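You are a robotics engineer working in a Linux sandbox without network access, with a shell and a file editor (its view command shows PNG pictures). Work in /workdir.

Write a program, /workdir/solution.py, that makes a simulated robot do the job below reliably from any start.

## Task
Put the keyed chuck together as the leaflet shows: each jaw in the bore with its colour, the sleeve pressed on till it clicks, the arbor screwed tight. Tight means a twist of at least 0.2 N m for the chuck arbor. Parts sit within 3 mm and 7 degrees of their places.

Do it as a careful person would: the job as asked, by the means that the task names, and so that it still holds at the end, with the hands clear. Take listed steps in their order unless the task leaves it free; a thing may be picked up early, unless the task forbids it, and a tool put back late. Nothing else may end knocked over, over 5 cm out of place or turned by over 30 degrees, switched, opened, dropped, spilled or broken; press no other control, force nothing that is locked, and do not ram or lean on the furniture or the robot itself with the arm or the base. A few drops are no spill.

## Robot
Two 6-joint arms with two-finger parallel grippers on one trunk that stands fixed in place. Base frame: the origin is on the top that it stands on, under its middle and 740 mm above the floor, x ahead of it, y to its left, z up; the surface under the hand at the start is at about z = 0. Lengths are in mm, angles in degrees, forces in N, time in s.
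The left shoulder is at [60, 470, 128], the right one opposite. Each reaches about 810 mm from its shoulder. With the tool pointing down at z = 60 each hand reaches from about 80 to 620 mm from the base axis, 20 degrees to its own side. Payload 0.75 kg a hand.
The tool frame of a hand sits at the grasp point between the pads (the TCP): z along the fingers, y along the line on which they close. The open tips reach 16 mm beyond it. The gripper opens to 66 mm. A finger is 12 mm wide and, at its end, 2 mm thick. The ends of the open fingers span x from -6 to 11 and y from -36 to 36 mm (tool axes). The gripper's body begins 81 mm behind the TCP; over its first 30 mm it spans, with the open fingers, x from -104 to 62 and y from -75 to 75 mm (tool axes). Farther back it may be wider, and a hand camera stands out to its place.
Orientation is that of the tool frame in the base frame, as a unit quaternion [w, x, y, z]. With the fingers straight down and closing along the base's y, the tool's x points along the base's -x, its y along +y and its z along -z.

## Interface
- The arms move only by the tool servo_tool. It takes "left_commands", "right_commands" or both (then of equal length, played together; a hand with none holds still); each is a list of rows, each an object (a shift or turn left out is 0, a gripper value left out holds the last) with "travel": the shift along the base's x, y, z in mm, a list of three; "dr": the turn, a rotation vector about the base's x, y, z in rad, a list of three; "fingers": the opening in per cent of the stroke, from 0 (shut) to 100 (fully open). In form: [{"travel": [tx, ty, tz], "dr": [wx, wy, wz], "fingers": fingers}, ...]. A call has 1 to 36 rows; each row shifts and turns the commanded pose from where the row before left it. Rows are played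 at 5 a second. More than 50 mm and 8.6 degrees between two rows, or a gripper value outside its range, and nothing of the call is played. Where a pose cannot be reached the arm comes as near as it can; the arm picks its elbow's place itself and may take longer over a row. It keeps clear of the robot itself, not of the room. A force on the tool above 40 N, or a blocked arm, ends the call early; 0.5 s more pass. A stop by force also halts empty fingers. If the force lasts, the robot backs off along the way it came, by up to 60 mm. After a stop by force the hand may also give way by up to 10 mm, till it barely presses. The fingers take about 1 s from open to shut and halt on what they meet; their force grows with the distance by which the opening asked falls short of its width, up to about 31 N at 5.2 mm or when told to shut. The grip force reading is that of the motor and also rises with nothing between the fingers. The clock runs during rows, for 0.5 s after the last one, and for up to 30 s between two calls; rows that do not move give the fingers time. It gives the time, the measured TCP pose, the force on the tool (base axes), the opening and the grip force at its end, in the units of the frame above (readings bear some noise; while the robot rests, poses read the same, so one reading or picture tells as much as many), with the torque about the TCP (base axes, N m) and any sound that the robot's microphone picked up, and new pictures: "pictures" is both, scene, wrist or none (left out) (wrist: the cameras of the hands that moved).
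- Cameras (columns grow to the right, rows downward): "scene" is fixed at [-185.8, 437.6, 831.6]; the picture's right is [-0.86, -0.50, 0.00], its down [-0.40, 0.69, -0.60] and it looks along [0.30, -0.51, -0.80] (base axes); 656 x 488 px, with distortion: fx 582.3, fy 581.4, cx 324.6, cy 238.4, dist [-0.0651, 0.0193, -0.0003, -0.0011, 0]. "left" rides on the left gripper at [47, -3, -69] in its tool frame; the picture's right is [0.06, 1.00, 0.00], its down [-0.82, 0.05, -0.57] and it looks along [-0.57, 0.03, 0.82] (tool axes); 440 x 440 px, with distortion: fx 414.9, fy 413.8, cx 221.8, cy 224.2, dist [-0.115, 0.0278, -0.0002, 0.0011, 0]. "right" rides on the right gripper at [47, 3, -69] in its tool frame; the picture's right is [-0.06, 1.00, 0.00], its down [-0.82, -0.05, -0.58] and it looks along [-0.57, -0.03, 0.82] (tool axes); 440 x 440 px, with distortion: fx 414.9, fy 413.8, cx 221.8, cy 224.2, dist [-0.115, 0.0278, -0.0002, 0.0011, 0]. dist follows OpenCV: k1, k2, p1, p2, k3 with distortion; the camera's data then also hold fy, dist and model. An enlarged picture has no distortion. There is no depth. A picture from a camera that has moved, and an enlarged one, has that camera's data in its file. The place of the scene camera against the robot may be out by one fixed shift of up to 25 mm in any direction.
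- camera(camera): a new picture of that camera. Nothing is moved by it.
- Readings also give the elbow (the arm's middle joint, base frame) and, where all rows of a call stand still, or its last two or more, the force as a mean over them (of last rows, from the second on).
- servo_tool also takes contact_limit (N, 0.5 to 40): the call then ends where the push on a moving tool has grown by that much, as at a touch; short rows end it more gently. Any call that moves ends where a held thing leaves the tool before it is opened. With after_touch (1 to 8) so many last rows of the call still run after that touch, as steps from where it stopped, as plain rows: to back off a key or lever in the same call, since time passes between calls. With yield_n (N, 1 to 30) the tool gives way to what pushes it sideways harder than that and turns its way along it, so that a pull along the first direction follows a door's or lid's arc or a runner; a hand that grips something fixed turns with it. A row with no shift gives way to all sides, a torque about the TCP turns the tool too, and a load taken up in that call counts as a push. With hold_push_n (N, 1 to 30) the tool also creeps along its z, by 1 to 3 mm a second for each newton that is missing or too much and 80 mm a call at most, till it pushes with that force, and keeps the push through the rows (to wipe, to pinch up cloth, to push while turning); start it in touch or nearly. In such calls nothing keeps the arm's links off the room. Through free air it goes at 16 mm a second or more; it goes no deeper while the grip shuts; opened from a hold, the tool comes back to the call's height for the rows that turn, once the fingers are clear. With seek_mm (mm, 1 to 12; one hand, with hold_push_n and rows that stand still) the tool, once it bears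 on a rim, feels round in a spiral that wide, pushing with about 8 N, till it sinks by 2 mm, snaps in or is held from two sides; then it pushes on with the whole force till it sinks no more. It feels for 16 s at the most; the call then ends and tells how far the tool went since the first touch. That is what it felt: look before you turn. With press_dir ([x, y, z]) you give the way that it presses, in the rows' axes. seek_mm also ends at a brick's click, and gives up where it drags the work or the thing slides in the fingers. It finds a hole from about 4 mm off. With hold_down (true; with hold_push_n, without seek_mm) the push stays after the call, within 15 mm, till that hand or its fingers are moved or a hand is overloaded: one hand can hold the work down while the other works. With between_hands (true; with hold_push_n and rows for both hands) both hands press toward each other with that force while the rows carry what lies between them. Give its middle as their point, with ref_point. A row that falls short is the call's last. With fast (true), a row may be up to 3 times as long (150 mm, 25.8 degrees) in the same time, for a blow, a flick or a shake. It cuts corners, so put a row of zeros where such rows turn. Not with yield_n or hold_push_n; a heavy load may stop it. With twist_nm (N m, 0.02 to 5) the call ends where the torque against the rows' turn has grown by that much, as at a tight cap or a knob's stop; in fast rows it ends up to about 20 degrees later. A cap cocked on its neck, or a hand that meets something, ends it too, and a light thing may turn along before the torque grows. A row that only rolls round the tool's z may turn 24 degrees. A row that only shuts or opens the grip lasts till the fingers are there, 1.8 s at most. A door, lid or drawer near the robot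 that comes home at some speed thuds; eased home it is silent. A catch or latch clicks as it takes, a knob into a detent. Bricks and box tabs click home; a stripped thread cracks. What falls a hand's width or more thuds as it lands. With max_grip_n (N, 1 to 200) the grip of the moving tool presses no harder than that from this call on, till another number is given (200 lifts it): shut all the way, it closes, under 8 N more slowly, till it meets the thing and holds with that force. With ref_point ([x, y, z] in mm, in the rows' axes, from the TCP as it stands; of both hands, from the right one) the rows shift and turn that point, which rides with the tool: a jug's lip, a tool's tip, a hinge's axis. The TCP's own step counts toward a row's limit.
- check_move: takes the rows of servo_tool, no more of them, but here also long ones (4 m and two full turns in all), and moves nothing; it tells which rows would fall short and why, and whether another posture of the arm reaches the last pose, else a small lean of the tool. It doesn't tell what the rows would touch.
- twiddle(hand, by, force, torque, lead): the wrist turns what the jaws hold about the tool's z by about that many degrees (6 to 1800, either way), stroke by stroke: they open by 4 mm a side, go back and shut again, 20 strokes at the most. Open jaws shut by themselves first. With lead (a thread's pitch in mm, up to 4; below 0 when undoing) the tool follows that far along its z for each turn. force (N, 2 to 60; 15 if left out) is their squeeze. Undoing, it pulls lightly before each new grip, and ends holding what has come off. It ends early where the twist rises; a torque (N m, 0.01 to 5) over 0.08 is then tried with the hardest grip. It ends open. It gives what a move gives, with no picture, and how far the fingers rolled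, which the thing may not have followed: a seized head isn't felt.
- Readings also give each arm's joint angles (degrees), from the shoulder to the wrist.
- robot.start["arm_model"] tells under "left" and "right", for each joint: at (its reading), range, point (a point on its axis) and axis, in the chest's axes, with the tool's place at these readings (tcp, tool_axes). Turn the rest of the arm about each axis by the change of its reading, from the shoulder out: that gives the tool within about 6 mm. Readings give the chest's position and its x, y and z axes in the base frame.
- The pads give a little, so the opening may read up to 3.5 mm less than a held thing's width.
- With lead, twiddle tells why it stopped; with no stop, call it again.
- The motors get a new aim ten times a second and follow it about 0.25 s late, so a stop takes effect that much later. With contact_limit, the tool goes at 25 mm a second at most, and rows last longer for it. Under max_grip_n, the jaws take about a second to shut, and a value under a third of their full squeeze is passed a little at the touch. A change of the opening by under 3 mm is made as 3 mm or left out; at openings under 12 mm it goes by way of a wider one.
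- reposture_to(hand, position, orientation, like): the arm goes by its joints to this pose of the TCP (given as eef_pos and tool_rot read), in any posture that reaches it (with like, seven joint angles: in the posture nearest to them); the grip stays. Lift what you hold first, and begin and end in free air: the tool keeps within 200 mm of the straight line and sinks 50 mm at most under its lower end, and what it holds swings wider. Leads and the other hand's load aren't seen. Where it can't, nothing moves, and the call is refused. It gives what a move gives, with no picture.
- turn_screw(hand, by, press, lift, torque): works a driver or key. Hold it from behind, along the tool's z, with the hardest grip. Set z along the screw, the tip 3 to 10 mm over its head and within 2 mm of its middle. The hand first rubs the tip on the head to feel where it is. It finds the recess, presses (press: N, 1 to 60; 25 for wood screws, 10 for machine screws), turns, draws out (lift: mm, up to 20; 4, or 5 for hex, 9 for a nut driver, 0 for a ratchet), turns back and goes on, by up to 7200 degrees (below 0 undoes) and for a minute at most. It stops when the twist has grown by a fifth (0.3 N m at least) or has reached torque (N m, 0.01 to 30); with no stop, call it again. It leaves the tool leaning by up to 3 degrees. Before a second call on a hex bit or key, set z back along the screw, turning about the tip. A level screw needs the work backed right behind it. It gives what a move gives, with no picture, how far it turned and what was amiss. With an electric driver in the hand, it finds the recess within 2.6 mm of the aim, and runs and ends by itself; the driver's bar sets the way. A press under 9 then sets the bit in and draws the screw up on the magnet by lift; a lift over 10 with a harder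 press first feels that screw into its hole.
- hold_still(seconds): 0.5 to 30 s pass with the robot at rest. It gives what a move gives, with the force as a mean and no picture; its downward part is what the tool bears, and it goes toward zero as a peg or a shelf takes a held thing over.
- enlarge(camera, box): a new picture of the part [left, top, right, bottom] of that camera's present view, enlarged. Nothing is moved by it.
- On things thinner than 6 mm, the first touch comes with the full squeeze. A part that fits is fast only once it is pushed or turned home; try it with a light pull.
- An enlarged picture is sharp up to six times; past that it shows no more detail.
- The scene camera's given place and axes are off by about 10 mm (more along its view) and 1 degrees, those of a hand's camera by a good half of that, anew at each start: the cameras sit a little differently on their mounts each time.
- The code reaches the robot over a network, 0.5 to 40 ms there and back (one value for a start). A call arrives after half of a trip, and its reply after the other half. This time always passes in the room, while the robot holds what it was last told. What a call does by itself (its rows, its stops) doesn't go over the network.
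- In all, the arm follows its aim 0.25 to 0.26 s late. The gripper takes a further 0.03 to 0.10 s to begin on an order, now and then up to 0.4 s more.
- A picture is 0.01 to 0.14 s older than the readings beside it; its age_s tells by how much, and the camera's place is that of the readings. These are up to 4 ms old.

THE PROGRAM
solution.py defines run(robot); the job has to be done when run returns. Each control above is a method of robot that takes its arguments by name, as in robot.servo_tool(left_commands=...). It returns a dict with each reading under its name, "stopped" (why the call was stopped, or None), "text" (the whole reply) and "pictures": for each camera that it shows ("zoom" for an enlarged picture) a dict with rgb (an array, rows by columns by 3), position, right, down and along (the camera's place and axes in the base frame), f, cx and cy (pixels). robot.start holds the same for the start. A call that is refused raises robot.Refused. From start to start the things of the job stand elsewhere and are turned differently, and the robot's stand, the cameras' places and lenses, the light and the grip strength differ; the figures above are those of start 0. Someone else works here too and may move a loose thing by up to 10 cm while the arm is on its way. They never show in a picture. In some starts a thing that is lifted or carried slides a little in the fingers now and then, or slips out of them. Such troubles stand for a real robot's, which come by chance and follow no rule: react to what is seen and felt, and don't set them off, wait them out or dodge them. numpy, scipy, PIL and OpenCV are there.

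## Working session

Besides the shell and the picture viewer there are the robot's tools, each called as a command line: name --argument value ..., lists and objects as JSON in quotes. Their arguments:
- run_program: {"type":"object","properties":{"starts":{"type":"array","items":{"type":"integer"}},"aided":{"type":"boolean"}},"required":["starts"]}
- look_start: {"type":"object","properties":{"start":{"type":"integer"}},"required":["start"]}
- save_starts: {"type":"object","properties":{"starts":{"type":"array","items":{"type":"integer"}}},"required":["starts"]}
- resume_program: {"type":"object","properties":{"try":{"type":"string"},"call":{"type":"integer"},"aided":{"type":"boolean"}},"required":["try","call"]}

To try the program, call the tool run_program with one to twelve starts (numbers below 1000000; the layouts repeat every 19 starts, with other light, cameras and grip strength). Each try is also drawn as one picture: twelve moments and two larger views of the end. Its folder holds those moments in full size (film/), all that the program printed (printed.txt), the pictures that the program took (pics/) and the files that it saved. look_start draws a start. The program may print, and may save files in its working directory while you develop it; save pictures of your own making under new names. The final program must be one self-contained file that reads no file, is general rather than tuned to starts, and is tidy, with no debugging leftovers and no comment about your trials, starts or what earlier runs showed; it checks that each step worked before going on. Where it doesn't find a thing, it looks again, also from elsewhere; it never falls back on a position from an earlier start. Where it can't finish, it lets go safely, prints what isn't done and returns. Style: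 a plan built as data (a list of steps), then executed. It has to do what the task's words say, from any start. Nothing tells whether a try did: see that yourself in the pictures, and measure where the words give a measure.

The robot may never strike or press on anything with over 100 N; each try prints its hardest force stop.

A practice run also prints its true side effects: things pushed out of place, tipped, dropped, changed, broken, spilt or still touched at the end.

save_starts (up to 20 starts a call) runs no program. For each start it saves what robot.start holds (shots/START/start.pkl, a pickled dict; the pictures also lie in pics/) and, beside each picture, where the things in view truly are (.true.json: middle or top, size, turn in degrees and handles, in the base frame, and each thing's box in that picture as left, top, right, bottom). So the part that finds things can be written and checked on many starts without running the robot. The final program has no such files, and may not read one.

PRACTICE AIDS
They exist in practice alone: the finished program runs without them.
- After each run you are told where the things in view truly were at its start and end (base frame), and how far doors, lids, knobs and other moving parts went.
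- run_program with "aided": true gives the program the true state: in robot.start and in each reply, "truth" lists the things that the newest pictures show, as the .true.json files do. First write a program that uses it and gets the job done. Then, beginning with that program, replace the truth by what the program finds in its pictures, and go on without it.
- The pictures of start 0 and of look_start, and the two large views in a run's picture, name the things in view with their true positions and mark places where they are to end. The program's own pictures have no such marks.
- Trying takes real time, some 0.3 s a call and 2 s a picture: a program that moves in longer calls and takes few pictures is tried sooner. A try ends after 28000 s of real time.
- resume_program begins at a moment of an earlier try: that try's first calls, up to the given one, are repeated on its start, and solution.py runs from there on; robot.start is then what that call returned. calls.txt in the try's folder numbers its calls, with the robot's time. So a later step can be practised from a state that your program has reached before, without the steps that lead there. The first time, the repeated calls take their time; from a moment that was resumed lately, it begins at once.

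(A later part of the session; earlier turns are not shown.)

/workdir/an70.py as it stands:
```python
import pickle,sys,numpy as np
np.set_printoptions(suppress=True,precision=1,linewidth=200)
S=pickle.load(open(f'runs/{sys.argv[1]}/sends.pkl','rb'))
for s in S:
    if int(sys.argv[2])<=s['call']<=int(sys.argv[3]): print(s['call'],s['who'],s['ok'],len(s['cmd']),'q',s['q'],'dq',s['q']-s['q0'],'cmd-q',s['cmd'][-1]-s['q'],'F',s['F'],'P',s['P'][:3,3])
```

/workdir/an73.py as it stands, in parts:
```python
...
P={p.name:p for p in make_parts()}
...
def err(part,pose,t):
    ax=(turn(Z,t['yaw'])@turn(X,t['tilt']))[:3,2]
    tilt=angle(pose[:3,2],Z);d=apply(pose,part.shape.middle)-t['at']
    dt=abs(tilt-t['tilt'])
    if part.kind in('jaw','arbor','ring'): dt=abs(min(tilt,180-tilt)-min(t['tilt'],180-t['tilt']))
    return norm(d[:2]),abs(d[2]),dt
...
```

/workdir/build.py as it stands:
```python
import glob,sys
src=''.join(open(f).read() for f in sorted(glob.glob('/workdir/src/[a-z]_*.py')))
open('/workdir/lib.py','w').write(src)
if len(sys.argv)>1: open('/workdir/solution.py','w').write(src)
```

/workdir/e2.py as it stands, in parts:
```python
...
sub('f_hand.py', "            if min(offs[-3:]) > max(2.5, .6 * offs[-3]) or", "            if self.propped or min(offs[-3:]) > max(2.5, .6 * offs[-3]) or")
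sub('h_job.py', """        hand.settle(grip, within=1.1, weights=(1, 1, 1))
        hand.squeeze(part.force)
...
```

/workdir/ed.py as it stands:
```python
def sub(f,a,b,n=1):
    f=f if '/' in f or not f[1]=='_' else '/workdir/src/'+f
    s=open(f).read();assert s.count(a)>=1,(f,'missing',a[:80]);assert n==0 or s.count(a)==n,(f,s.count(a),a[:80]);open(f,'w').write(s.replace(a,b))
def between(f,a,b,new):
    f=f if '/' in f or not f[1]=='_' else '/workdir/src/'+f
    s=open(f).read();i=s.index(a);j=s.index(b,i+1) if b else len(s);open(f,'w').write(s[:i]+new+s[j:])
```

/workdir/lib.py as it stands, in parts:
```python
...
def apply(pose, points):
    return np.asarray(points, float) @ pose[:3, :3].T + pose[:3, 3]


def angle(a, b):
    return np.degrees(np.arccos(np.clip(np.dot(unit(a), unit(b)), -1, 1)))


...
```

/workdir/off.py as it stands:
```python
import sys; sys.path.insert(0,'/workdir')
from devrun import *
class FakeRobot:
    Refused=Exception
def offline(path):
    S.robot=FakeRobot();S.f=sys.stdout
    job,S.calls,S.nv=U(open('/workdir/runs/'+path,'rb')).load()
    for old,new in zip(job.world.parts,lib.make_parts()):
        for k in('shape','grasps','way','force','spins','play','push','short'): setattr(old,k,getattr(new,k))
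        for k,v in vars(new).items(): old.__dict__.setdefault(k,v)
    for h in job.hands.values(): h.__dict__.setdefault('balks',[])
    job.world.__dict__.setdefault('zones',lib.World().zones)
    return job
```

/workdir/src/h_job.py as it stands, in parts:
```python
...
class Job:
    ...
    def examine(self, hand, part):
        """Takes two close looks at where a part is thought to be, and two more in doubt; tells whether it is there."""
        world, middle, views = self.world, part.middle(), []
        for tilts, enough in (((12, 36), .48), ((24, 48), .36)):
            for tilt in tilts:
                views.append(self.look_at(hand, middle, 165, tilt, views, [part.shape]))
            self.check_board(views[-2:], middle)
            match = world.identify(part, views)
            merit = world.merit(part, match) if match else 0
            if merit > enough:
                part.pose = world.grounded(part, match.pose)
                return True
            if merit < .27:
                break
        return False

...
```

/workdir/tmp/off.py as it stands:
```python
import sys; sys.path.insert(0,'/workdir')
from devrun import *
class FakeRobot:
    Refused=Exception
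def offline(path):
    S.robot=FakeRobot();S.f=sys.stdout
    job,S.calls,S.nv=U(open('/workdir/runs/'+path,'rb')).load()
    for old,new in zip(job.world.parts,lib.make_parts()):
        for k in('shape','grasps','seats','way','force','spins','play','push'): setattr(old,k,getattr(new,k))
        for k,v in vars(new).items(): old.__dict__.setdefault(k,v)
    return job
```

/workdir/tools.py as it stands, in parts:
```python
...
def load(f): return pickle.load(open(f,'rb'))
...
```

```bash
cd /workdir; for i in $(seq 56); do [ -f tmp/ident0.pkl -a -f tmp/ident1.pkl ] && break; sleep 10; done; ls tmp/ident*; cat > an81.py <<'EOF'
from off import *
from an73 import err,P
R=load('tmp/ident0.pkl')+load('tmp/ident1.pkl');S_=collections.defaultdict(collections.Counter);M=collections.defaultdict(list)
for c,t,m,dt in R:
    part=P[c['name']];me=m[4] if m else 0
    band='hi' if me>.48 else 'doubt' if me>.27 else 'lo'
    if t is None: r='absent'
    elif m is None: r='nomatch'
    else:
        e=err(part,m[0],t);r='ok' if e[0]<7 and e[1]<4 and e[2]<7 else 'wrong'
    S_[part.kind][r+' '+band]+=1;M[part.kind,r].append(me)
    if (r=='absent' and band!='lo') or r=='wrong' or (r=='ok' and band!='hi'): print(r,c['run'],c['v'],part.kind,f'm{me:.2f} sh{m[1]:.2f} p{m[2]:.2f} n{m[3]}',apply(m[0],part.shape.middle).round(),f't{angle(m[0][:3,2],Z):.0f}',t and (t['at'].round(),t['tilt']))
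for k,v in S_.items(): print(k,dict(v))
print(np.mean([r[3] for r in R]))
EOF
python an81.py
```

```text
tmp/ident0.pkl
tmp/ident1.pkl
ok 063_start86 (74, 75) half m0.39 sh0.46 p0.66 n316 [ 28. 111.  13.] t92 (array([ 28., 107.,  12.]), 90)
wrong 063_start86 (115, 116) half m0.36 sh0.43 p0.72 n275 [57.  5.  6.] t11 (array([56.,  8.,  5.]), 180)
ok 067_start104 (204, 205) half m0.40 sh0.51 p0.51 n312 [170. 378.  12.] t93 (array([170., 378.,  12.]), 90)
ok 067_start96 (101, 102) half m0.47 sh0.63 p0.44 n356 [199. 130.   3.] t0 (array([197., 131.,   5.]), 0)
ok 067_start97 (154, 155) arbor m0.42 sh0.42 p0.99 n413 [  15. -212.   12.] t87 (array([  13., -212.,   13.]), 90)
absent 067_start98 (52, 53) jaw m0.28 sh0.40 p0.34 n272 [288. 217.  20.] t93 None
ok 067_start98 (102, 103) jaw m0.41 sh0.47 p0.73 n262 [ 97. 207.  19.] t100 (array([ 95., 208.,  20.]), 105)
ok 067_start98 (148, 149) jaw m0.44 sh0.51 p0.94 n186 [264.  40.   3.] t89 (array([260.,  43.,   5.]), 90)
wrong 067_start98 (161, 162) jaw m0.44 sh0.48 p0.79 n284 [260.  41.   8.] t79 (array([260.,  43.,   5.]), 90)
wrong 068_start111 (74, 75) half m0.45 sh0.54 p0.63 n261 [ 55. 210.  12.] t179 (array([ 56., 208.,  14.]), 0)
wrong 068_start117 (79, 80) half m0.43 sh0.56 p0.49 n275 [260. 379.   6.] t177 (array([259., 381.,   5.]), 0)
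ok 069_start121 (54, 55) jaw m0.43 sh0.44 p0.92 n263 [174. 141.   4.] t89 (array([171., 140.,   8.]), 98)
ok 069_start122 (46, 47) jaw m0.34 sh0.35 p0.94 n277 [ 163. -106.    5.] t91 (array([ 161., -102.,    5.]), 90)
ok 069_start122 (59, 60) jaw m0.34 sh0.38 p0.76 n223 [ 164. -108.    4.] t94 (array([ 161., -102.,    5.]), 90)
absent 069_start122 (75, 76) jaw m0.31 sh0.34 p0.82 n277 [ 203. -108.   11.] t90 None
ok 069_start122 (101, 102) jaw m0.33 sh0.34 p0.93 n266 [ 163. -107.    4.] t90 (array([ 160., -102.,    5.]), 90)
absent 069_start122 (117, 118) jaw m0.30 sh0.58 p0.36 n159 [299. 110.  13.] t90 None
ok 069_start122 (134, 135) jaw m0.35 sh0.36 p0.93 n274 [ 163. -106.    6.] t93 (array([ 160., -102.,    5.]), 90)
ok 069_start125 (62, 63) jaw m0.43 sh0.50 p0.68 n277 [163.  14.  25.] t91 (array([162.,  15.,  25.]), 90)
ok 069_start125 (110, 111) jaw m0.47 sh0.47 p0.96 n278 [ 293. -127.    7.] t93 (array([ 292., -125.,    5.]), 90)
ok 069_start125 (116, 117) jaw m0.47 sh0.48 p0.94 n289 [ 290. -125.    4.] t90 (array([ 292., -125.,    5.]), 90)
wrong 063_start86 (113, 114) half m0.37 sh0.43 p0.72 n286 [57.  4.  6.] t15 (array([56.,  8.,  5.]), 180)
wrong 063_start86 (117, 118) half m0.26 sh0.39 p0.36 n284 [57.  4.  5.] t12 (array([56.,  8.,  5.]), 180)
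wrong 067_start104 (137, 138) jaw m0.57 sh0.58 p0.96 n262 [140. -69.   9.] t99 (array([139., -70.,   5.]), 90)
absent 067_start105 (46, 47) jaw m0.34 sh0.44 p0.53 n225 [173. -63.  33.] t10 None
absent 067_start105 (74, 75) jaw m0.39 sh0.51 p0.70 n121 [315.  75.   6.] t99 None
absent 067_start105 (78, 79) jaw m0.41 sh0.61 p0.39 n129 [302. 222.   3.] t89 None
wrong 067_start96 (157, 158) sleeve m0.52 sh0.54 p0.93 n430 [272. -67.  18.] t2 (array([272., -65.,  19.]), 180)
ok 067_start98 (50, 51) jaw m0.39 sh0.45 p0.73 n262 [ 97. 207.  18.] t100 (array([ 95., 208.,  20.]), 105)
absent 067_start98 (88, 89) jaw m0.28 sh0.78 p0.09 n89 [175. 246.  14.] t101 None
wrong 067_start98 (145, 146) jaw m0.35 sh0.51 p0.96 n245 [257.  42.   8.] t98 (array([258.,  43.,   5.]), 90)
wrong 067_start98 (151, 152) jaw m0.36 sh0.40 p0.79 n258 [260.  43.   7.] t78 (array([260.,  43.,   5.]), 90)
ok 067_start98 (166, 167) jaw m0.45 sh0.47 p0.91 n275 [263. 374.   5.] t90 (array([260., 376.,   5.]), 90)
absent 067_start98 (294, 295) arbor m0.28 sh0.40 p0.35 n403 [  74. -242.   31.] t5 None
ok 067_start99 (72, 73) jaw m0.45 sh0.56 p0.58 n276 [132. 259.  14.] t87 (array([132., 262.,  14.]), 90)
ok 069_start121 (106, 107) jaw m0.30 sh0.36 p0.64 n289 [ 174. -308.    4.] t86 (array([ 170., -306.,    5.]), 90)
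wrong 069_start122 (49, 50) jaw m0.36 sh0.47 p0.49 n236 [ 180. -102.   13.] t5 (array([ 161., -102.,    5.]), 90)
ok 069_start122 (73, 74) jaw m0.33 sh0.35 p0.93 n274 [ 163. -106.    4.] t91 (array([ 161., -102.,    5.]), 90)
ok 069_start122 (131, 132) jaw m0.33 sh0.35 p0.91 n273 [ 163. -106.    6.] t93 (array([ 160., -102.,    5.]), 90)
ok 069_start122 (137, 138) jaw m0.35 sh0.36 p0.91 n271 [ 163. -106.    5.] t92 (array([ 160., -102.,    5.]), 90)
ok 069_start125 (107, 108) jaw m0.48 sh0.48 p0.98 n277 [ 291. -126.    6.] t91 (array([ 292., -125.,    5.]), 90)
ok 069_start125 (113, 114) jaw m0.44 sh0.45 p0.93 n265 [ 293. -128.    5.] t91 (array([ 292., -125.,    5.]), 90)
jaw {'ok hi': 43, 'absent lo': 8, 'absent doubt': 7, 'ok doubt': 19, 'wrong doubt': 4, 'wrong hi': 1}
half {'ok hi': 116, 'ok doubt': 3, 'wrong doubt': 4, 'absent lo': 17, 'wrong lo': 1}
arbor {'ok hi': 59, 'ok doubt': 1, 'absent lo': 1, 'absent doubt': 1}
ring {'ok hi': 15}
sleeve {'ok hi': 9, 'wrong hi': 1}
5.041653419310046
```

```bash
cd /workdir; python - <<'EOF'
from ed import *
sub('h_job.py',"((24, 48), .36)","((24, 48), .32)")
EOF
python build.py; cp drops.py solution.py
```

```text
(no output)
```

run_program --starts '[118,122,123,125,126,127,128,129]' --aided true

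```text
start 118: the program ran to its end; ended at 498 s after 224 calls; force stops 0; side effects: none; picture: runs/070_start118/film.png
truly, at the start (base frame, mm): chuck body on its stand middle [160.0, 9.0, 50.0], turned 68.0 degrees; red chuck jaw middle [212.0, 291.0, 36.0], turned -85.0 degrees; yellow chuck jaw middle [217.0, 236.0, 36.0], turned -85.0 degrees; blue chuck jaw middle [222.0, 182.0, 36.0], turned -85.0 degrees; split nut half middle [164.0, 212.0, 14.0], turned -177.0 degrees; split nut half middle [106.0, 147.0, 14.0], turned -112.0 degrees; back ring middle [37.0, -238.0, 20.0], turned -97.0 degrees; knurled sleeve middle [133.0, -141.0, 28.0], turned -87.0 degrees; chuck arbor middle [55.0, -311.0, 14.0], turned -103.0 degrees; chuck leaflet middle [415.0, 40.0, 133.0], turned -94.0 degrees; jaw board middle [172.0, 232.0, 16.0], turned -85.0 degrees; sleeve board middle [83.0, -195.0, 13.0], turned -97.0 degrees
truly, at the end (base frame, mm): chuck body on its stand middle [160.0, 9.0, 50.0], turned 68.0 degrees; red chuck jaw middle [149.0, 14.0, 56.0], turned -141.0 degrees; yellow chuck jaw middle [162.0, -3.0, 56.0], turned -165.0 degrees; blue chuck jaw middle [170.0, 17.0, 56.0], turned -171.0 degrees; split nut half middle [164.0, 212.0, 14.0], turned -177.0 degrees; split nut half middle [65.0, -91.0, 12.0], turned 171.0 degrees; back ring middle [37.0, -238.0, 20.0], turned -97.0 degrees; knurled sleeve middle [133.0, -141.0, 28.0], turned -87.0 degrees; chuck arbor middle [55.0, -311.0, 14.0], turned -103.0 degrees; jaw board middle [172.0, 232.0, 16.0], turned -85.0 degrees; sleeve board middle [83.0, -195.0, 13.0], turned -97.0 degrees; chuck leaflet middle [415.0, 40.0, 133.0], turned -94.0 degrees
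first nut half: the left arm was stopped: injected drop
first nut half: no place from which the left hand can look
first nut half: no place from which the left hand can look
first nut half: no place from which the left hand can look
first nut half: no place from which the left hand can look
first nut half: no place from which the left hand can look
first nut half: no place from which the left hand can look
first nut half: no place from which the left hand can look
first nut half: no place from which the left hand can look
first nut half: no place from which the left hand can look
not done: first nut half, second nut half, closing of the nut, sleeve, click of the sleeve, back ring, arbor, tightening of the arbor

start 122: the program ran to its end; ended at 2708 s after 975 calls; force stops 0; side effects: none; picture: runs/070_start122/film.png
truly, at the start (base frame, mm): chuck body on its stand middle [147.0, 43.0, 50.0], turned -147.0 degrees; red chuck jaw middle [211.0, 294.0, 36.0], turned -92.0 degrees; yellow chuck jaw middle [210.0, 239.0, 36.0], turned -92.0 degrees; blue chuck jaw middle [208.0, 184.0, 36.0], turned -92.0 degrees; split nut half middle [77.0, 292.0, 14.0], turned 22.0 degrees; split nut half middle [160.0, 288.0, 14.0], turned -108.0 degrees; back ring middle [100.0, -249.0, 20.0], turned -94.0 degrees; knurled sleeve middle [178.0, -149.0, 28.0], turned 154.0 degrees; chuck arbor middle [42.0, -318.0, 13.0], turned 30.0 degrees; chuck leaflet middle [408.0, -48.0, 133.0], turned -82.0 degrees; jaw board middle [165.0, 240.0, 16.0], turned -92.0 degrees; sleeve board middle [143.0, -203.0, 13.0], turned -94.0 degrees
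truly, at the end (base frame, mm): chuck body on its stand middle [147.0, 43.0, 50.0], turned -147.0 degrees; red chuck jaw middle [154.0, 33.0, 56.0], turned -4.0 degrees; yellow chuck jaw middle [153.0, 55.0, 56.0], turned -135.0 degrees; blue chuck jaw middle [66.0, -22.0, 5.0], turned -141.0 degrees; split nut half middle [76.0, 292.0, 14.0], turned 22.0 degrees; split nut half middle [149.0, 202.0, 14.0], turned -104.0 degrees; back ring middle [100.0, -249.0, 20.0], turned -94.0 degrees; knurled sleeve middle [178.0, -149.0, 28.0], turned 154.0 degrees; chuck arbor middle [42.0, -318.0, 13.0], turned 30.0 degrees; jaw board middle [164.0, 240.0, 16.0], turned -92.0 degrees; sleeve board middle [143.0, -203.0, 13.0], turned -94.0 degrees; chuck leaflet middle [408.0, -48.0, 133.0], turned -82.0 degrees
red jaw: the left arm was stopped: injected drop
red jaw: the fingers did not close properly on the red jaw
red jaw: the fingers did not close properly on the red jaw
red jaw: the fingers did not close properly on the red jaw
red jaw: the fingers did not close properly on the red jaw
red jaw: the fingers did not close properly on the red jaw
yellow jaw: the left arm was stopped: injected drop
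blue jaw: the left arm was stopped: injected drop
blue jaw: no hand can take the blue jaw
blue jaw: no hand can take the blue jaw
blue jaw: no hand can take the blue jaw
blue jaw: no hand can take the blue jaw
blue jaw: the blue jaw was not found on the table
blue jaw: the blue jaw is not on the chuck
blue jaw: no hand can take the blue jaw
blue jaw: the blue jaw was not found on the table
blue jaw: the blue jaw is not on the chuck
not done: blue jaw, first nut half, second nut half, closing of the nut, sleeve, click of the sleeve, back ring, arbor, tightening of the arbor

start 123: the program ran to its end; ended at 1843 s after 802 calls; force stops 0; side effects: none; picture: runs/070_start123/film.png
truly, at the start (base frame, mm): chuck body on its stand middle [172.0, 23.0, 50.0], turned -62.0 degrees; red chuck jaw middle [184.0, 296.0, 36.0], turned -95.0 degrees; yellow chuck jaw middle [180.0, 241.0, 36.0], turned -95.0 degrees; blue chuck jaw middle [175.0, 186.0, 36.0], turned -95.0 degrees; split nut half middle [35.0, 244.0, 12.0], turned 160.0 degrees; split nut half middle [132.0, 204.0, 14.0], turned 0.0 degrees; back ring middle [124.0, -229.0, 20.0], turned -100.0 degrees; knurled sleeve middle [176.0, -110.0, 28.0], turned 84.0 degrees; chuck arbor middle [6.0, -202.0, 13.0], turned 50.0 degrees; chuck leaflet middle [404.0, 92.0, 133.0], turned -93.0 degrees; jaw board middle [135.0, 245.0, 16.0], turned -95.0 degrees; sleeve board middle [171.0, -189.0, 13.0], turned -100.0 degrees
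truly, at the end (base frame, mm): chuck body on its stand middle [172.0, 23.0, 50.0], turned -62.0 degrees; red chuck jaw middle [183.0, 29.0, 56.0], turned 81.0 degrees; yellow chuck jaw middle [161.0, 30.0, 56.0], turned -63.0 degrees; split nut half middle [166.0, 34.0, 67.0], turned 117.0 degrees; split nut half middle [178.0, 12.0, 67.0], turned -60.0 degrees; back ring middle [172.0, 23.0, 99.0], turned -21.0 degrees; knurled sleeve middle [172.0, 23.0, 76.0], turned -177.0 degrees; chuck arbor middle [172.0, 23.0, 120.0], turned 132.0 degrees; jaw board middle [135.0, 245.0, 16.0], turned -95.0 degrees; sleeve board middle [171.0, -189.0, 13.0], turned -100.0 degrees; chuck leaflet middle [404.0, 92.0, 133.0], turned -93.0 degrees
red jaw: the left arm was stopped: injected drop
first nut half: the left arm was stopped: injected drop
second nut half: the left arm was stopped: injected drop
back ring: the right arm was stopped: injected drop
arbor: the right arm was stopped: injected drop
the chuck is assembled

start 125: the program ran to its end; ended at 3675 s after 1784 calls; force stops 1, the hardest at 41 N; side effects: none; picture: runs/070_start125/film.png
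truly, at the start (base frame, mm): chuck body on its stand middle [181.0, 42.0, 50.0], turned -39.0 degrees; red chuck jaw middle [186.0, 296.0, 36.0], turned -95.0 degrees; yellow chuck jaw middle [180.0, 241.0, 36.0], turned -95.0 degrees; blue chuck jaw middle [175.0, 186.0, 36.0], turned -95.0 degrees; split nut half middle [128.0, 337.0, 13.0], turned 18.0 degrees; split nut half middle [45.0, 246.0, 13.0], turned 108.0 degrees; back ring middle [54.0, -237.0, 20.0], turned -110.0 degrees; knurled sleeve middle [51.0, -151.0, 28.0], turned -54.0 degrees; chuck arbor middle [120.0, -249.0, 22.0], turned 88.0 degrees; chuck leaflet middle [399.0, 2.0, 133.0], turned -84.0 degrees; jaw board middle [136.0, 245.0, 16.0], turned -95.0 degrees; sleeve board middle [108.0, -205.0, 13.0], turned -110.0 degrees
truly, at the end (base frame, mm): chuck body on its stand middle [181.0, 43.0, 50.0], turned -39.0 degrees; red chuck jaw middle [189.0, 53.0, 56.0], turned -18.0 degrees; blue chuck jaw middle [186.0, 31.0, 56.0], turned 179.0 degrees; split nut half middle [193.0, 36.0, 67.0], turned -34.0 degrees; split nut half middle [171.0, 51.0, 67.0], turned 144.0 degrees; back ring middle [292.0, 381.0, 3.0], turned 68.0 degrees; knurled sleeve middle [183.0, 44.0, 80.0], turned -124.0 degrees; chuck arbor middle [120.0, -249.0, 22.0], turned 79.0 degrees; jaw board middle [135.0, 246.0, 16.0], turned -95.0 degrees; sleeve board middle [108.0, -205.0, 13.0], turned -110.0 degrees
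yellow jaw: the left arm was stopped: injected drop
blue jaw: the left arm was stopped: injected drop
second nut half: the left arm was stopped: injected drop
second nut half: the second nut half was not found on the table
second nut half: the second nut half is not on the chuck
sleeve: the right arm was stopped: injected drop
sleeve: the right arm was stopped: stopped in row 5 (right hand): the held thing left the tool; the commanded pose is now the measured one
sleeve: the sleeve cannot be fitted as it is held
back ring: the right arm was stopped: injected drop
back ring: the right arm was stopped: stopped in row 5 (right hand): the force on the tool passed its limit at 41 N (the readings are from after the stop); the commanded pose is now the measured one
back ring: the fingers did not close properly on the back ring
back ring: a pose is out of reach
back ring: the back ring does not sit in its place
back ring: the back ring does not sit in its place
back ring: the back ring does not sit in its place
back ring: the back ring does not sit in its place
back ring: the back ring does not sit in its place
back ring: the back ring does not sit in its place
not done: back ring, arbor, tightening of the arbor

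start 126: the program ran to its end; ended at 1441 s after 633 calls; force stops 0; side effects: none; picture: runs/070_start126/film.png
truly, at the start (base frame, mm): chuck body on its stand middle [188.0, 10.0, 50.0], turned -9.0 degrees; red chuck jaw middle [210.0, 253.0, 36.0], turned -83.0 degrees; yellow chuck jaw middle [217.0, 198.0, 36.0], turned -83.0 degrees; blue chuck jaw middle [223.0, 143.0, 36.0], turned -83.0 degrees; split nut half middle [98.0, 167.0, 14.0], turned -23.0 degrees; split nut half middle [131.0, 289.0, 11.0], turned 112.0 degrees; back ring middle [116.0, -224.0, 20.0], turned -92.0 degrees; knurled sleeve middle [175.0, -118.0, 28.0], turned 173.0 degrees; chuck arbor middle [216.0, -288.0, 14.0], turned -97.0 degrees; chuck leaflet middle [401.0, -13.0, 133.0], turned -92.0 degrees; jaw board middle [172.0, 193.0, 16.0], turned -83.0 degrees; sleeve board middle [158.0, -178.0, 13.0], turned -92.0 degrees
truly, at the end (base frame, mm): chuck body on its stand middle [188.0, 10.0, 50.0], turned -9.0 degrees; red chuck jaw middle [190.0, 22.0, 56.0], turned -102.0 degrees; yellow chuck jaw middle [176.0, 6.0, 56.0], turned -17.0 degrees; blue chuck jaw middle [198.0, 2.0, 56.0], turned -15.0 degrees; split nut half middle [200.0, 8.0, 67.0], turned -8.0 degrees; split nut half middle [176.0, 11.0, 67.0], turned 170.0 degrees; back ring middle [99.0, 65.0, 3.0], turned -130.0 degrees; knurled sleeve middle [188.0, 10.0, 76.0], turned 148.0 degrees; chuck arbor middle [216.0, -288.0, 14.0], turned -91.0 degrees; jaw board middle [172.0, 193.0, 16.0], turned -83.0 degrees; sleeve board middle [157.0, -179.0, 13.0], turned -92.0 degrees
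blue jaw: the left arm was stopped: injected drop
second nut half: the left arm was stopped: injected drop
sleeve: the right arm was stopped: injected drop
sleeve: the sleeve cannot be fitted as it is held
back ring: the right arm was stopped: injected drop
back ring: no place from which the right hand can look
back ring: no place from which the right hand can look
back ring: no place from which the right hand can look
back ring: no place from which the right hand can look
back ring: no place from which the right hand can look
back ring: no place from which the right hand can look
back ring: no place from which the right hand can look
back ring: no place from which the right hand can look
back ring: no place from which the right hand can look
not done: back ring, arbor, tightening of the arbor

start 127: the program ran to its end; ended at 2110 s after 939 calls; force stops 0; side effects: none; picture: runs/070_start127/film.png
truly, at the start (base frame, mm): chuck body on its stand middle [163.0, 1.0, 50.0], turned -157.0 degrees; red chuck jaw middle [168.0, 278.0, 36.0], turned -83.0 degrees; yellow chuck jaw middle [174.0, 223.0, 36.0], turned -83.0 degrees; blue chuck jaw middle [181.0, 169.0, 36.0], turned -83.0 degrees; split nut half middle [109.0, 293.0, 14.0], turned -148.0 degrees; split nut half middle [80.0, 203.0, 14.0], turned -47.0 degrees; back ring middle [39.0, -267.0, 20.0], turned -77.0 degrees; knurled sleeve middle [81.0, -167.0, 28.0], turned -170.0 degrees; chuck arbor middle [117.0, -281.0, 22.0], turned -158.0 degrees; chuck leaflet middle [379.0, 44.0, 133.0], turned -86.0 degrees; jaw board middle [130.0, 218.0, 16.0], turned -83.0 degrees; sleeve board middle [67.0, -211.0, 13.0], turned -77.0 degrees
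truly, at the end (base frame, mm): chuck body on its stand middle [196.0, 58.0, 50.0], turned -156.0 degrees; red chuck jaw middle [201.0, 47.0, 56.0], turned 148.0 degrees; yellow chuck jaw middle [203.0, 69.0, 56.0], turned -103.0 degrees; split nut half middle [185.0, 53.0, 67.0], turned -154.0 degrees; split nut half middle [206.0, 64.0, 67.0], turned 27.0 degrees; back ring middle [196.0, 58.0, 99.0], turned 112.0 degrees; knurled sleeve middle [196.0, 58.0, 76.0], turned -125.0 degrees; chuck arbor middle [196.0, 58.0, 120.0], turned -78.0 degrees; jaw board middle [130.0, 219.0, 16.0], turned -83.0 degrees; sleeve board middle [67.0, -211.0, 13.0], turned -77.0 degrees; chuck leaflet middle [379.0, 44.0, 133.0], turned -86.0 degrees
blue jaw: the left arm was stopped: injected drop
blue jaw: the fingers did not close properly on the blue jaw
first nut half: the left arm was stopped: injected drop
second nut half: the left arm was stopped: injected drop
sleeve: the right arm was stopped: injected drop
sleeve: the sleeve cannot be fitted as it is held
back ring: the right arm was stopped: injected drop
the chuck is assembled

start 128: the program ran to its end; ended at 2197 s after 934 calls; force stops 0; side effects: none; picture: runs/070_start128/film.png
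truly, at the start (base frame, mm): chuck body on its stand middle [186.0, 7.0, 50.0], turned 79.0 degrees; red chuck jaw middle [211.0, 252.0, 36.0], turned -110.0 degrees; yellow chuck jaw middle [192.0, 200.0, 36.0], turned -110.0 degrees; blue chuck jaw middle [173.0, 149.0, 36.0], turned -110.0 degrees; split nut half middle [217.0, 297.0, 12.0], turned 83.0 degrees; split nut half middle [80.0, 296.0, 13.0], turned -109.0 degrees; back ring middle [119.0, -232.0, 20.0], turned -93.0 degrees; knurled sleeve middle [68.0, -165.0, 28.0], turned 10.0 degrees; chuck arbor middle [171.0, -270.0, 22.0], turned 105.0 degrees; chuck leaflet middle [398.0, 72.0, 133.0], turned -93.0 degrees; sleeve board middle [161.0, -186.0, 13.0], turned -93.0 degrees; jaw board middle [150.0, 216.0, 16.0], turned -110.0 degrees
truly, at the end (base frame, mm): chuck body on its stand middle [186.0, 7.0, 50.0], turned 78.0 degrees; yellow chuck jaw middle [190.0, -5.0, 56.0], turned -48.0 degrees; blue chuck jaw middle [194.0, 16.0, 56.0], turned -114.0 degrees; split nut half middle [184.0, -5.0, 67.0], turned -101.0 degrees; split nut half middle [188.0, 19.0, 67.0], turned 79.0 degrees; back ring middle [186.0, 7.0, 99.0], turned -112.0 degrees; knurled sleeve middle [186.0, 7.0, 76.0], turned -77.0 degrees; chuck arbor middle [186.0, 7.0, 120.0], turned 61.0 degrees; jaw board middle [148.0, 217.0, 16.0], turned -111.0 degrees; sleeve board middle [161.0, -187.0, 13.0], turned -93.0 degrees; chuck leaflet middle [405.0, 72.0, 133.0], turned -92.0 degrees
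yellow jaw: the left arm was stopped: injected drop
blue jaw: the left arm was stopped: injected drop
second nut half: the left arm was stopped: injected drop
sleeve: the right arm was stopped: injected drop
sleeve: the sleeve slipped out of the fingers
sleeve: the sleeve is not on the chuck
arbor: the right arm was stopped: injected drop
the chuck is assembled

start 129: the program ran to its end; ended at 1554 s after 677 calls; force stops 0; side effects: none; picture: runs/070_start129/film.png
truly, at the start (base frame, mm): chuck body on its stand middle [132.0, -6.0, 50.0], turned -94.0 degrees; red chuck jaw middle [200.0, 288.0, 36.0], turned -93.0 degrees; yellow chuck jaw middle [197.0, 233.0, 36.0], turned -93.0 degrees; blue chuck jaw middle [195.0, 178.0, 36.0], turned -93.0 degrees; split nut half middle [110.0, 137.0, 12.0], turned -159.0 degrees; split nut half middle [70.0, 286.0, 14.0], turned 23.0 degrees; back ring middle [79.0, -280.0, 20.0], turned -67.0 degrees; knurled sleeve middle [105.0, -144.0, 28.0], turned 101.0 degrees; chuck arbor middle [108.0, -211.0, 22.0], turned -76.0 degrees; chuck leaflet middle [377.0, 51.0, 133.0], turned -86.0 degrees; jaw board middle [152.0, 235.0, 16.0], turned -93.0 degrees; sleeve board middle [96.0, -220.0, 13.0], turned -67.0 degrees
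truly, at the end (base frame, mm): chuck body on its stand middle [132.0, -6.0, 50.0], turned -94.0 degrees; red chuck jaw middle [145.0, -7.0, 56.0], turned 172.0 degrees; yellow chuck jaw middle [127.0, 5.0, 56.0], turned 154.0 degrees; blue chuck jaw middle [125.0, -17.0, 56.0], turned -123.0 degrees; split nut half middle [133.0, 5.0, 67.0], turned 86.0 degrees; split nut half middle [132.0, -20.0, 67.0], turned -94.0 degrees; back ring middle [132.0, -7.0, 99.0], turned 117.0 degrees; knurled sleeve middle [132.0, -6.0, 76.0], turned 136.0 degrees; chuck arbor middle [132.0, -6.0, 120.0], turned -157.0 degrees; jaw board middle [152.0, 235.0, 16.0], turned -92.0 degrees; sleeve board middle [96.0, -220.0, 13.0], turned -67.0 degrees; chuck leaflet middle [377.0, 51.0, 133.0], turned -86.0 degrees
second nut half: the left arm was stopped: injected drop
sleeve: the right arm was stopped: stopped in row 4 (right hand): the held thing left the tool; the commanded pose is now the measured one
back ring: the right arm was stopped: injected drop
the chuck is assembled
```

```bash
cd /workdir; grep -n -A22 "DROP first nut" runs/070_start118/out.txt | cut -c1-200; echo; grep -n -A26 "DROP back ring" runs/070_start126/out.txt | cut -c1-200
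```

```text
253:[184 426s] DROP first nut half 11 [156.5, -5.8, 130.8]
254-[184 426s] TROUBLE the left arm was stopped: injected drop
255-[184 426s] recover  cpu151
256-[186 427s] STEP first nut half real627
257-[186 427s] CHECKPOINT 186
258-[186 427s] install  cpu153
259-[186 427s]    nut yaw 0.00
260-[186 427s] fetch first nut half cpu153
261-[186 427s] locate first nut half cpu153
262-[186 427s] scan left    cpu153
263-[204 451s]    found HALF 0.56 [ 65. -89.  10.] t89; 0.14 [ 75. -93.  14.] t4; 0.07 [228. 175.  15.] t165;
264-[204 451s] TROUBLE no place from which the left hand can look
265-[204 451s] recover  cpu166
266-[206 465s] STEP first nut half real694
267-[206 465s] CHECKPOINT 206
268-[206 465s] install  cpu168
269-[206 465s]    nut yaw 0.00
270-[206 465s] fetch first nut half cpu168
271-[206 465s] locate first nut half cpu168
272-[206 465s] TROUBLE no place from which the left hand can look
273-[206 465s] recover  cpu168
274-[208 468s] STEP first nut half real702
275-[208 468s] CHECKPOINT 208

1235:[593 1374s] DROP back ring 14 [166.3, 28.1, 132.9]
1236-[593 1374s] TROUBLE the right arm was stopped: injected drop
1237-[593 1374s] recover  cpu480
1238-[595 1376s] STEP back ring real1880
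1239-[595 1376s] CHECKPOINT 595
1240-[595 1376s] install  cpu481
1241-[595 1376s] fetch back ring cpu481
1242-[595 1376s] locate back ring cpu481
1243-[595 1376s] scan right    cpu481
1244-[613 1398s]    found RING 0.50 [99. 64.  1.] t1; 0.11 [ 208. -190.   11.] t5; 0.10 [ 250. -102.    0.] t11;
1245-[613 1398s]    found RING 0.50 [99. 64.  1.] t1; 0.17 [277. 120.  16.] t24; 0.13 [ 202. -194.   17.] t7;
1246-[613 1398s] TROUBLE no place from which the right hand can look
1247-[613 1398s] recover  cpu496
1248-[615 1414s] STEP back ring real1916
1249-[615 1414s] CHECKPOINT 615
1250-[615 1414s] install  cpu497
1251-[615 1414s] fetch back ring cpu497
1252-[615 1414s] locate back ring cpu497
1253-[615 1414s] TROUBLE no place from which the right hand can look
1254-[615 1414s] recover  cpu497
1255-[617 1416s] STEP back ring real1918
1256-[617 1416s] CHECKPOINT 617
1257-[617 1416s] install  cpu498
1258-[617 1416s] fetch back ring cpu498
1259-[617 1416s] locate back ring cpu498
1260-[617 1416s] TROUBLE no place from which the right hand can look
1261-[617 1416s] recover  cpu498
```

```bash
cd /workdir; awk '/STEP sleeve/{f=1} f' runs/070_start125/out.txt | grep -v "settle\|  fit \|found\|CHECKPOINT\|squeezed" | cut -c1-210 | head -150
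```

```text
[650 1651s] STEP sleeve real2294
[650 1651s] install  cpu722
[650 1651s] fetch sleeve cpu722
[650 1651s] locate sleeve cpu722
[655 1670s]    MOVE 2.2 right [  52.5 -152.1   42. ] lean37@-17 y73 w 55 rest None from [  47.3 -150.5    8.8] t0@-168 x13
[655 1670s] pick right sleeve   cpu724
[663 1683s] lower right sleeve cpu726
[663 1683s] draw_back right cpu726
[664 1687s] DROP sleeve 4 [121.4, -24.9, 127.1]
[664 1687s] TROUBLE the right arm was stopped: injected drop
[664 1687s] recover  cpu727
[666 1689s] STEP closing of the nut real2311
[666 1689s] close_nut cpu728
[666 1689s] read_nut cpu728
[666 1689s] inspect first nut half second nut half cpu728
[666 1689s] hand_at_chuck cpu728
[672 1698s]    ASTRAY first nut half 0.83 0.29 [-0.6 -0.2 61.5] t0@18 x0 true [11.4  0.2 67. ] y0 t0 [-14.1   1.5  67. ] y-180 t0
[672 1698s]    ASTRAY second nut half 1.81 1.16 [-1.6  1.  61.4] t1@3 x-179 true [11.4  0.2 67. ] y0 t0 [-14.1   1.5  67. ] y-180 t0
[672 1698s]    NUT 0.44 1.01 -1.19
[672 1698s] grip_nut    cpu736
[672 1698s]    orbit left [180.3  43.6  80.3] lean10@26 y-64 .. [180.3  43.6  80.3] lean10@26 y-64
[672 1698s] come_to left   cpu737
[681 1726s] read_nut cpu738
[681 1726s] inspect first nut half second nut half cpu738
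[681 1726s] hand_at_chuck cpu738
[687 1735s]    ASTRAY first nut half 0.45 1.64 [-0.5  0.  62.2] t2@-69 x0 true [11.4  0.2 67. ] y0 t0 [-12.8  -0.1  67. ] y179 t0
[687 1735s]    ASTRAY second nut half 0.50 0.94 [ 0.4 -0.  62.1] t1@-87 x-179 true [11.4  0.2 67. ] y0 t0 [-12.8  -0.1  67. ] y179 t0
[687 1735s]    split -1.00
[687 1735s]    NUT -0.56 0.00 0.04
[687 1735s] STEP sleeve real2347
[687 1735s] install  cpu747
[687 1735s] fetch sleeve cpu747
[687 1735s] locate sleeve cpu747
[687 1735s] scan right    cpu747
[708 1783s]    MOVE 2.3 right [ 89.9 -67.1  37.5] lean35@-28 y50 w 55 rest None from [ 83.8 -68.7   4.5] t10@70 x-3
[708 1783s] pick right sleeve   cpu757
[718 1799s] lower right sleeve cpu759
[718 1799s] draw_back right cpu759
[719 1804s]   !! stopped in row 5 (right hand): the held thing left the tool; the commanded pose is now the measured one
[719 1804s] TROUBLE the right arm was stopped: stopped in row 5 (right hand): the held thing left the tool; the commanded pose is now the measured one
[719 1804s] recover  cpu760
[722 1806s] STEP closing of the nut real2389
[722 1806s] close_nut cpu762
[722 1806s] read_nut cpu762
[722 1806s] inspect first nut half second nut half cpu762
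[722 1806s] hand_at_chuck cpu762
[729 1816s]    ASTRAY first nut half 0.51 1.80 [-0.5 -0.1 62. ] t1@-16 x1 true [11.4  0.2 67. ] y0 t0 [-12.8  -0.1  67. ] y179 t0
[729 1816s]    ASTRAY second nut half 0.23 0.85 [ 0.1 -0.1 61.7] t1@19 x179 true [11.4  0.2 67. ] y0 t0 [-12.8  -0.1  67. ] y179 t0
[729 1816s]    split 0.75
[729 1816s]    NUT 0.19 0.00 -0.02
[729 1816s] STEP sleeve real2403
[729 1816s] install  cpu771
[729 1816s] fetch sleeve cpu771
[729 1816s] locate sleeve cpu771
[729 1816s] scan right    cpu771
[749 1872s]    MOVE 1.3 right [ 206.5 -100.5   34.2] lean22@50 y140 w 55 rest None from [ 204.3 -103.2   -0.1] t0@-130 x0
[749 1872s] pick right sleeve   cpu801
[758 1894s]    NEWHOLD 8.97 16.13
[758 1894s] lower right sleeve cpu804
[758 1894s] draw_back right cpu804
[767 1913s]    NEWHOLD 14.60 36.28
[767 1913s] draw_back right cpu812
[774 1927s]    slide_in True [-4.   0.1  0.6] 1.0deg
[774 1927s] TROUBLE the sleeve cannot be fitted as it is held
[774 1927s] recover  cpu812
[776 1928s] draw_back right cpu812
[776 1928s] set_down right cpu812
[778 1934s]    NEWHOLD 1.49 3.35
[790 1954s]    slide_in False [-1.1 -0.7 -2.1] 0.4deg
[790 1954s] let_go right cpu815
[792 1958s] STEP closing of the nut real2504
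[792 1958s] close_nut cpu816
[792 1958s] read_nut cpu816
[792 1958s] inspect first nut half second nut half cpu816
[792 1958s] hand_at_chuck cpu816
[798 1968s]    ASTRAY first nut half 0.73 0.64 [-0.5 -0.1 61.5] t0@-28 x1 true [11.4  0.2 67. ] y0 t0 [-12.8  -0.1  67. ] y179 t0
[798 1968s]    ASTRAY second nut half 0.56 0.97 [-0.1  0.1 61.3] t1@26 x180 true [11.4  0.2 67. ] y0 t0 [-12.8  -0.1  67. ] y179 t0
[798 1968s]    split 0.00
[798 1968s]    NUT 0.19 0.00 -0.20
[798 1968s] STEP sleeve real2518
[798 1968s] install  cpu825
[798 1968s] fetch sleeve cpu825
[798 1968s] locate sleeve cpu825
[802 1984s]    MOVE 4.9 right [ 273.3 -280.    35.1] lean31@-1 y-91 w 55 rest None from [ 242.6 -279.7   28. ] t91@-1 x-0
[802 1984s] pick right sleeve   cpu830
[811 2006s] lower right sleeve cpu833
[811 2006s] draw_back right cpu833
[814 2018s]    NEWHOLD 3.67 0.37
[822 2036s]    slide_in True [-0.1  0.9 -0.1] 0.2deg
[826 2040s] let_go right cpu844
[828 2046s] seated sleeve cpu844
[828 2046s] inspect sleeve cpu844
[828 2046s] hand_at_chuck cpu844
[832 2052s]    ASTRAY sleeve 1.85 0.17 [ 0.4  0.1 59.1] t0@-16 x0 true [-0.6  0.8 78. ] y-87 t0
[832 2052s] STEP click of the sleeve real2572
[832 2052s] click_sleeve cpu847
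[832 2052s] press sleeve   cpu847
[832 2052s] hand_at_chuck cpu847
[832 2052s] come_to right   cpu847
[846 2075s]   !!  heard: snap
[848 2078s]    pressed True
[848 2078s] inspect sleeve cpu848
[848 2078s] hand_at_chuck cpu848
[853 2086s]    ASTRAY sleeve 0.35 0.50 [ 0.2  0.1 57.2] t1@-38 x-0 true [ 0.  0. 76.] y-87 t0
[853 2086s] STEP back ring real2590
[853 2086s] install  cpu851
[853 2086s] fetch back ring cpu851
[853 2086s] locate back ring cpu851
[857 2095s]    MOVE 5.2 right [  53.8 -237.4   34.3] lean23@-20 y70 w 32 rest None from [  50.6 -236.3   17. ] t0@52 x-110
[857 2095s] pick right back ring   cpu852
[866 2110s] lower right back ring cpu854
[866 2110s] draw_back right cpu854
[867 2116s]   !!  heard: thud
[867 2116s] DROP back ring 8 [189.8, 14.7, 157.1]
[867 2116s] TROUBLE the right arm was stopped: injected drop
[867 2116s] recover  cpu857
[869 2118s] STEP back ring real2607
[869 2118s] install  cpu858
[869 2118s] fetch back ring cpu858
[869 2118s] locate back ring cpu858
[869 2118s] scan right    cpu858
[890 2150s]    MOVE 11.4 right [146.4 -26.9  15.5] lean30@-76 y14 w 32 rest [] from [144.6 -19.7  -0. ] t0@114 x-46
[890 2150s]    MOVE 11.4 right [146.4 -26.9  15.5] lean30@-76 y14 w 32 rest [] from [144.6 -19.7  -0. ] t0@114 x-46
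[890 2150s] pick right back ring   cpu871
[896 2169s]   !! stopped in row 5 (right hand): the force on the tool passed its limit at 41 N (the readings are from after the stop); the commanded pose is now the measured one
[896 2169s] TROUBLE the right arm was stopped: stopped in row 5 (right hand): the force on the tool passed its limit at 41 N (the readings are from after the stop); the commanded pose is now the measured one
[896 2169s] recover  cpu871
[898 2170s] STEP back ring real2641
[898 2170s] install  cpu873
[898 2170s] fetch back ring cpu873
[898 2170s] locate back ring cpu873
[903 2180s]    MOVE 17.7 left [145.5 -18.5  17.6] lean15@43 y133 w 32 rest None from [144.5 -19.5  -0. ] t0@109 x-47
[903 2180s]    MOVE 17.7 left [145.5 -18.5  17.6] lean15@43 y133 w 32 rest None from [144.5 -19.5  -0. ] t0@109 x-47
[903 2180s] pick left back ring   cpu876
[916 2207s]   !!  heard: pop
[916 2207s] TROUBLE the fingers did not close properly on the back ring
[916 2207s] recover  cpu877
[918 2208s] STEP back ring real2664
[918 2208s] install  cpu878
[918 2208s] fetch back ring cpu878
[918 2208s] locate back ring cpu878
[923 2222s]    MOVE 11.5 right [145.2 -25.4  16.2] lean22@-87 y3 w 32 rest [] from [144.8 -19.7  -0.1] t0@91 x-47
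[923 2222s]    MOVE 11.5 right [145.2 -25.4  16.2] lean22@-87 y3 w 32 rest [] from [144.8 -19.7  -0.1] t0@91 x-47
[923 2222s] pick right back ring   cpu886
[924 2230s] TROUBLE a pose is out of reach
[924 2230s] recover  cpu886
[926 2231s] STEP back ring real2680
[926 2231s] install  cpu887
[926 2231s] fetch back ring cpu887
[926 2231s] locate back ring cpu887
```

```bash
cd /workdir; cat runs/0[4-7]*/out.txt | grep -o "heard: .*" | sort | uniq -c | sort -rn | head; grep -n "^\[8[89][0-9] \|^\[9[01][0-9] " runs/070_start125/out.txt | cut -c1-200; python an70.py 070_start125 890 917
```

```text
     85 heard: snap
     11 heard: thud
      1 heard: pop
1364:[885 2138s]    found RING 0.71 [144. -20.   1.] t3; 0.19 [151. -24.   2.] t8; 0.09 [ 219. -152.   10.] t6;
1365:[890 2150s]    fit check_board SLEEVE_BOARD v[318, 319] sh0.64 p0.50 n7 d[-0.1 -0.2  0. ] r[ 0. -0.  0.]
1366:[890 2150s]    found RING 0.73 [145. -20.   2.] t0;
1367:[890 2150s]    MOVE 11.4 right [146.4 -26.9  15.5] lean30@-76 y14 w 32 rest [] from [144.6 -19.7  -0. ] t0@114 x-46
1368:[890 2150s]    MOVE 11.4 right [146.4 -26.9  15.5] lean30@-76 y14 w 32 rest [] from [144.6 -19.7  -0. ] t0@114 x-46
1369:[890 2150s] pick right back ring   cpu871
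1370:[893 2164s]    fit pick RING v[320] sh0.81 p0.78 n158 d[-0.2 -0.3 -0.1] r[ 0.2  0.2 -0. ]
1371:[895 2168s]    settle [0.8 1.2 0.4] -> [-0.1  0.3 -0.1] 0.3deg in 1
1372:[896 2169s]   !! stopped in row 5 (right hand): the force on the tool passed its limit at 41 N (the readings are from after the stop); the commanded pose is now the measured one
1373:[896 2169s] TROUBLE the right arm was stopped: stopped in row 5 (right hand): the force on the tool passed its limit at 41 N (the readings are from after the stop); the commanded pose is now the 
1374:[896 2169s] recover  cpu871
1375:[898 2170s] STEP back ring real2641
1376:[898 2170s] CHECKPOINT 898
1377:[898 2170s] install  cpu873
1378:[898 2170s] fetch back ring cpu873
1379:[898 2170s] locate back ring cpu873
1380:[903 2180s]    fit check_board SLEEVE_BOARD v[321, 322] sh0.51 p0.50 n6 d[-0.1 -0.4  0. ] r[0.  0.  0.1]
1381:[903 2180s]    found RING 0.76 [144. -20.   2.] t1;
1382:[903 2180s]    MOVE 17.7 left [145.5 -18.5  17.6] lean15@43 y133 w 32 rest None from [144.5 -19.5  -0. ] t0@109 x-47
1383:[903 2180s]    MOVE 17.7 left [145.5 -18.5  17.6] lean15@43 y133 w 32 rest None from [144.5 -19.5  -0. ] t0@109 x-47
1384:[903 2180s] pick left back ring   cpu876
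1385:[907 2194s]    fit pick RING v[323] sh0.79 p0.82 n160 d[ 0.3  0.2 -1.5] r[ 0.1 -0.3 -0. ]
1386:[911 2199s]    settle [ 5.8  1.3 -0.5] -> [3.2 0.5 1.1] 2.1deg in 3
1387:[914 2204s]    settle [ 1.9  1.1 -6.5] -> [ 0.3  3.3 -7. ] 2.1deg in 2
1388:[916 2207s]   !!  heard: pop
1389:[916 2207s] TROUBLE the fingers did not close properly on the back ring
1390:[916 2207s] recover  cpu877
1391:[918 2208s] STEP back ring real2664
1392:[918 2208s] CHECKPOINT 918
1393:[918 2208s] install  cpu878
1394:[918 2208s] fetch back ring cpu878
1395:[918 2208s] locate back ring cpu878
892 go True 26 q [ 71.1  12.4 118.6  34.4  27.6 116.2] dq [  2.6   2.8   4.2   9.1 -22.3 136.7] cmd-q [ 0.1  0.3 -0.2  0.2 -0.2 -0.3] F [-0.4, 1.3, -2.6] P [151.  -43.5  37.8]
894 pick True 8 q [ 71.8  15.2 118.   37.3  25.4 113.3] dq [ 0.7  2.9 -0.6  2.9 -2.1 -2.8] cmd-q [-0.1  0.1 -0.2  0.2 -0.  -0.1] F [-1.4, -4.0, -2.4] P [148.3 -35.8  22.9]
895 settle True 4 q [ 71.8  15.2 118.   37.5  25.  113.3] dq [ 0.  -0.   0.   0.2 -0.4  0. ] cmd-q [-0.   0.  -0.   0.2 -0.  -0. ] F [1.1, 3.6, -1.3] P [149.1 -34.9  23.4]
896 pick False 7 q [ 71.8  15.9 117.9  39.1  24.7 112.2] dq [ 0.   0.7 -0.1  1.6 -0.3 -1.2] cmd-q [ 0.5  1.9 -1.   0.3 -0.8 -0.5] F [0.3, -2.2, 3.8] P [148.2 -33.   20.1]
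897 recover True 1 q [ 17.3 -30.9 113.    4.4 106.3  19.3] dq [ 0.   0.1 -0.1  0.  -0.   0. ] cmd-q [-0.  -0.1  0.1 -0.   0.  -0. ] F [0.7, 0.0, 0.5] P [213.5 406.6 260.6]
898 recover True 1 q [ 71.8  15.9 117.9  39.1  24.7 112.2] dq [ 0. -0.  0. -0. -0.  0.] cmd-q [-0.  0. -0.  0.  0. -0.] F [0.7, 0.5, 2.3] P [148.  -33.1  20.2]
899 go True 10 q [ 69.2   5.2 125.   67.7  20.2  94.9] dq [ -2.6 -10.7   7.1  28.6  -4.5 -17.3] cmd-q [ 0.2 -0.2  0.1 -0.1 -0.   0.4] F [1.8, 3.0, -1.6] P [157.4 -33.8  86.7]
902 go True 19 q [ 70.6   7.1 118.9  39.7  40.7  26.4] dq [  1.4   1.9  -6.1 -27.8  20.5 -68.7] cmd-q [-0.2 -0.2  0.   0.  -0.2  0.1] F [1.4, 3.7, -1.9] P [115.1 -62.2  71.7]
905 park True 15 q [ 19.7 -30.  112.3   0.8 106.   18.9] dq [-51.  -37.2  -6.6 -38.9  65.3  -7.5] cmd-q [ 0.  -0.   0.7 -0.2 -0.2 -0.3] F [-2.5, -0.6, -3.8] P [ 219.6 -409.9  260.5]
906 go True 23 q [ 74.1  27.3  87.3  17.   58.5 111. ] dq [ 56.7  58.3 -25.7  12.6 -47.9  91.8] cmd-q [-1.   0.1  0.1 -0.4  0.1 -0.7] F [-4.1, 3.0, -0.3] P [147.  -15.9  50.6]
908 pick True 8 q [ 74.2  29.3  87.7  16.9  56.6 110.4] dq [ 0.1  1.9  0.4 -0.1 -1.9 -0.6] cmd-q [-0.6 -0.   0.2 -0.3 -0.2 -0.1] F [-2.7, -8.0, 3.9] P [147.5 -16.9  32.6]
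909 settle True 5 q [ 74.6  29.2  87.7  15.3  56.2 112.1] dq [ 0.4 -0.1  0.1 -1.6 -0.4  1.7] cmd-q [-0.4  0.1 -0.1 -0.3  0.1 -0.5] F [-3.1, -6.4, 3.4] P [149.1 -16.7  32.1]
910 settle True 4 q [ 74.9  29.2  87.7  13.9  56.1 113.1] dq [ 0.4  0.  -0.  -1.4 -0.1  1. ] cmd-q [-0.4 -0.   0.   0.1  0.1 -0.3] F [-5.9, -3.3, -0.2] P [149.6 -16.1  31. ]
911 settle True 1 q [ 74.9  29.2  87.7  13.9  56.1 113.1] dq [0. 0. 0. 0. 0. 0.] cmd-q [0. 0. 0. 0. 0. 0.] F [-2.4, -6.7, 1.8] P [149.6 -16.1  31. ]
912 pick True 7 q [ 74.3  30.   87.9  16.8  55.  111. ] dq [-0.7  0.8  0.2  2.9 -1.1 -2.1] cmd-q [-0.3  0.7  0.1  0.1 -0.4 -0.8] F [-7.0, 2.6, 8.0] P [148.8 -19.1  25. ]
913 settle True 5 q [ 74.4  29.4  88.9  16.3  52.8 111. ] dq [ 0.2 -0.6  1.  -0.4 -2.2  0.1] cmd-q [-0.2  0.6  0.3  0.1  0.1 -0.5] F [-5.3, -2.3, 11.1] P [150.3 -21.   25.5]
914 settle True 1 q [ 74.4  29.4  88.9  16.3  52.9 111. ] dq [-0.  0. -0.  0.  0. -0.] cmd-q [ 0. -0.  0. -0. -0.  0.] F [-4.8, -1.3, 7.3] P [150.4 -21.   25.5]
916 withdraw True 8 q [ 73.9  27.4  88.8  16.   56.2 110.8] dq [-0.5 -2.  -0.2 -0.4  3.5 -0.1] cmd-q [-0.3 -1.3 -0.3 -0.2  0.4  0.5] F [-1.7, -14.7, -2.0] P [151.6 -13.4  42.4]
917 recover True 1 q [ 74.   27.3  88.8  15.8  56.1 110.8] dq [ 0.  -0.   0.1 -0.1 -0.1  0.1] cmd-q [-0.   0.  -0.1  0.1  0.1 -0.1] F [-1.4, -14.3, -3.6] P [151.7 -13.5  42.4]
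```

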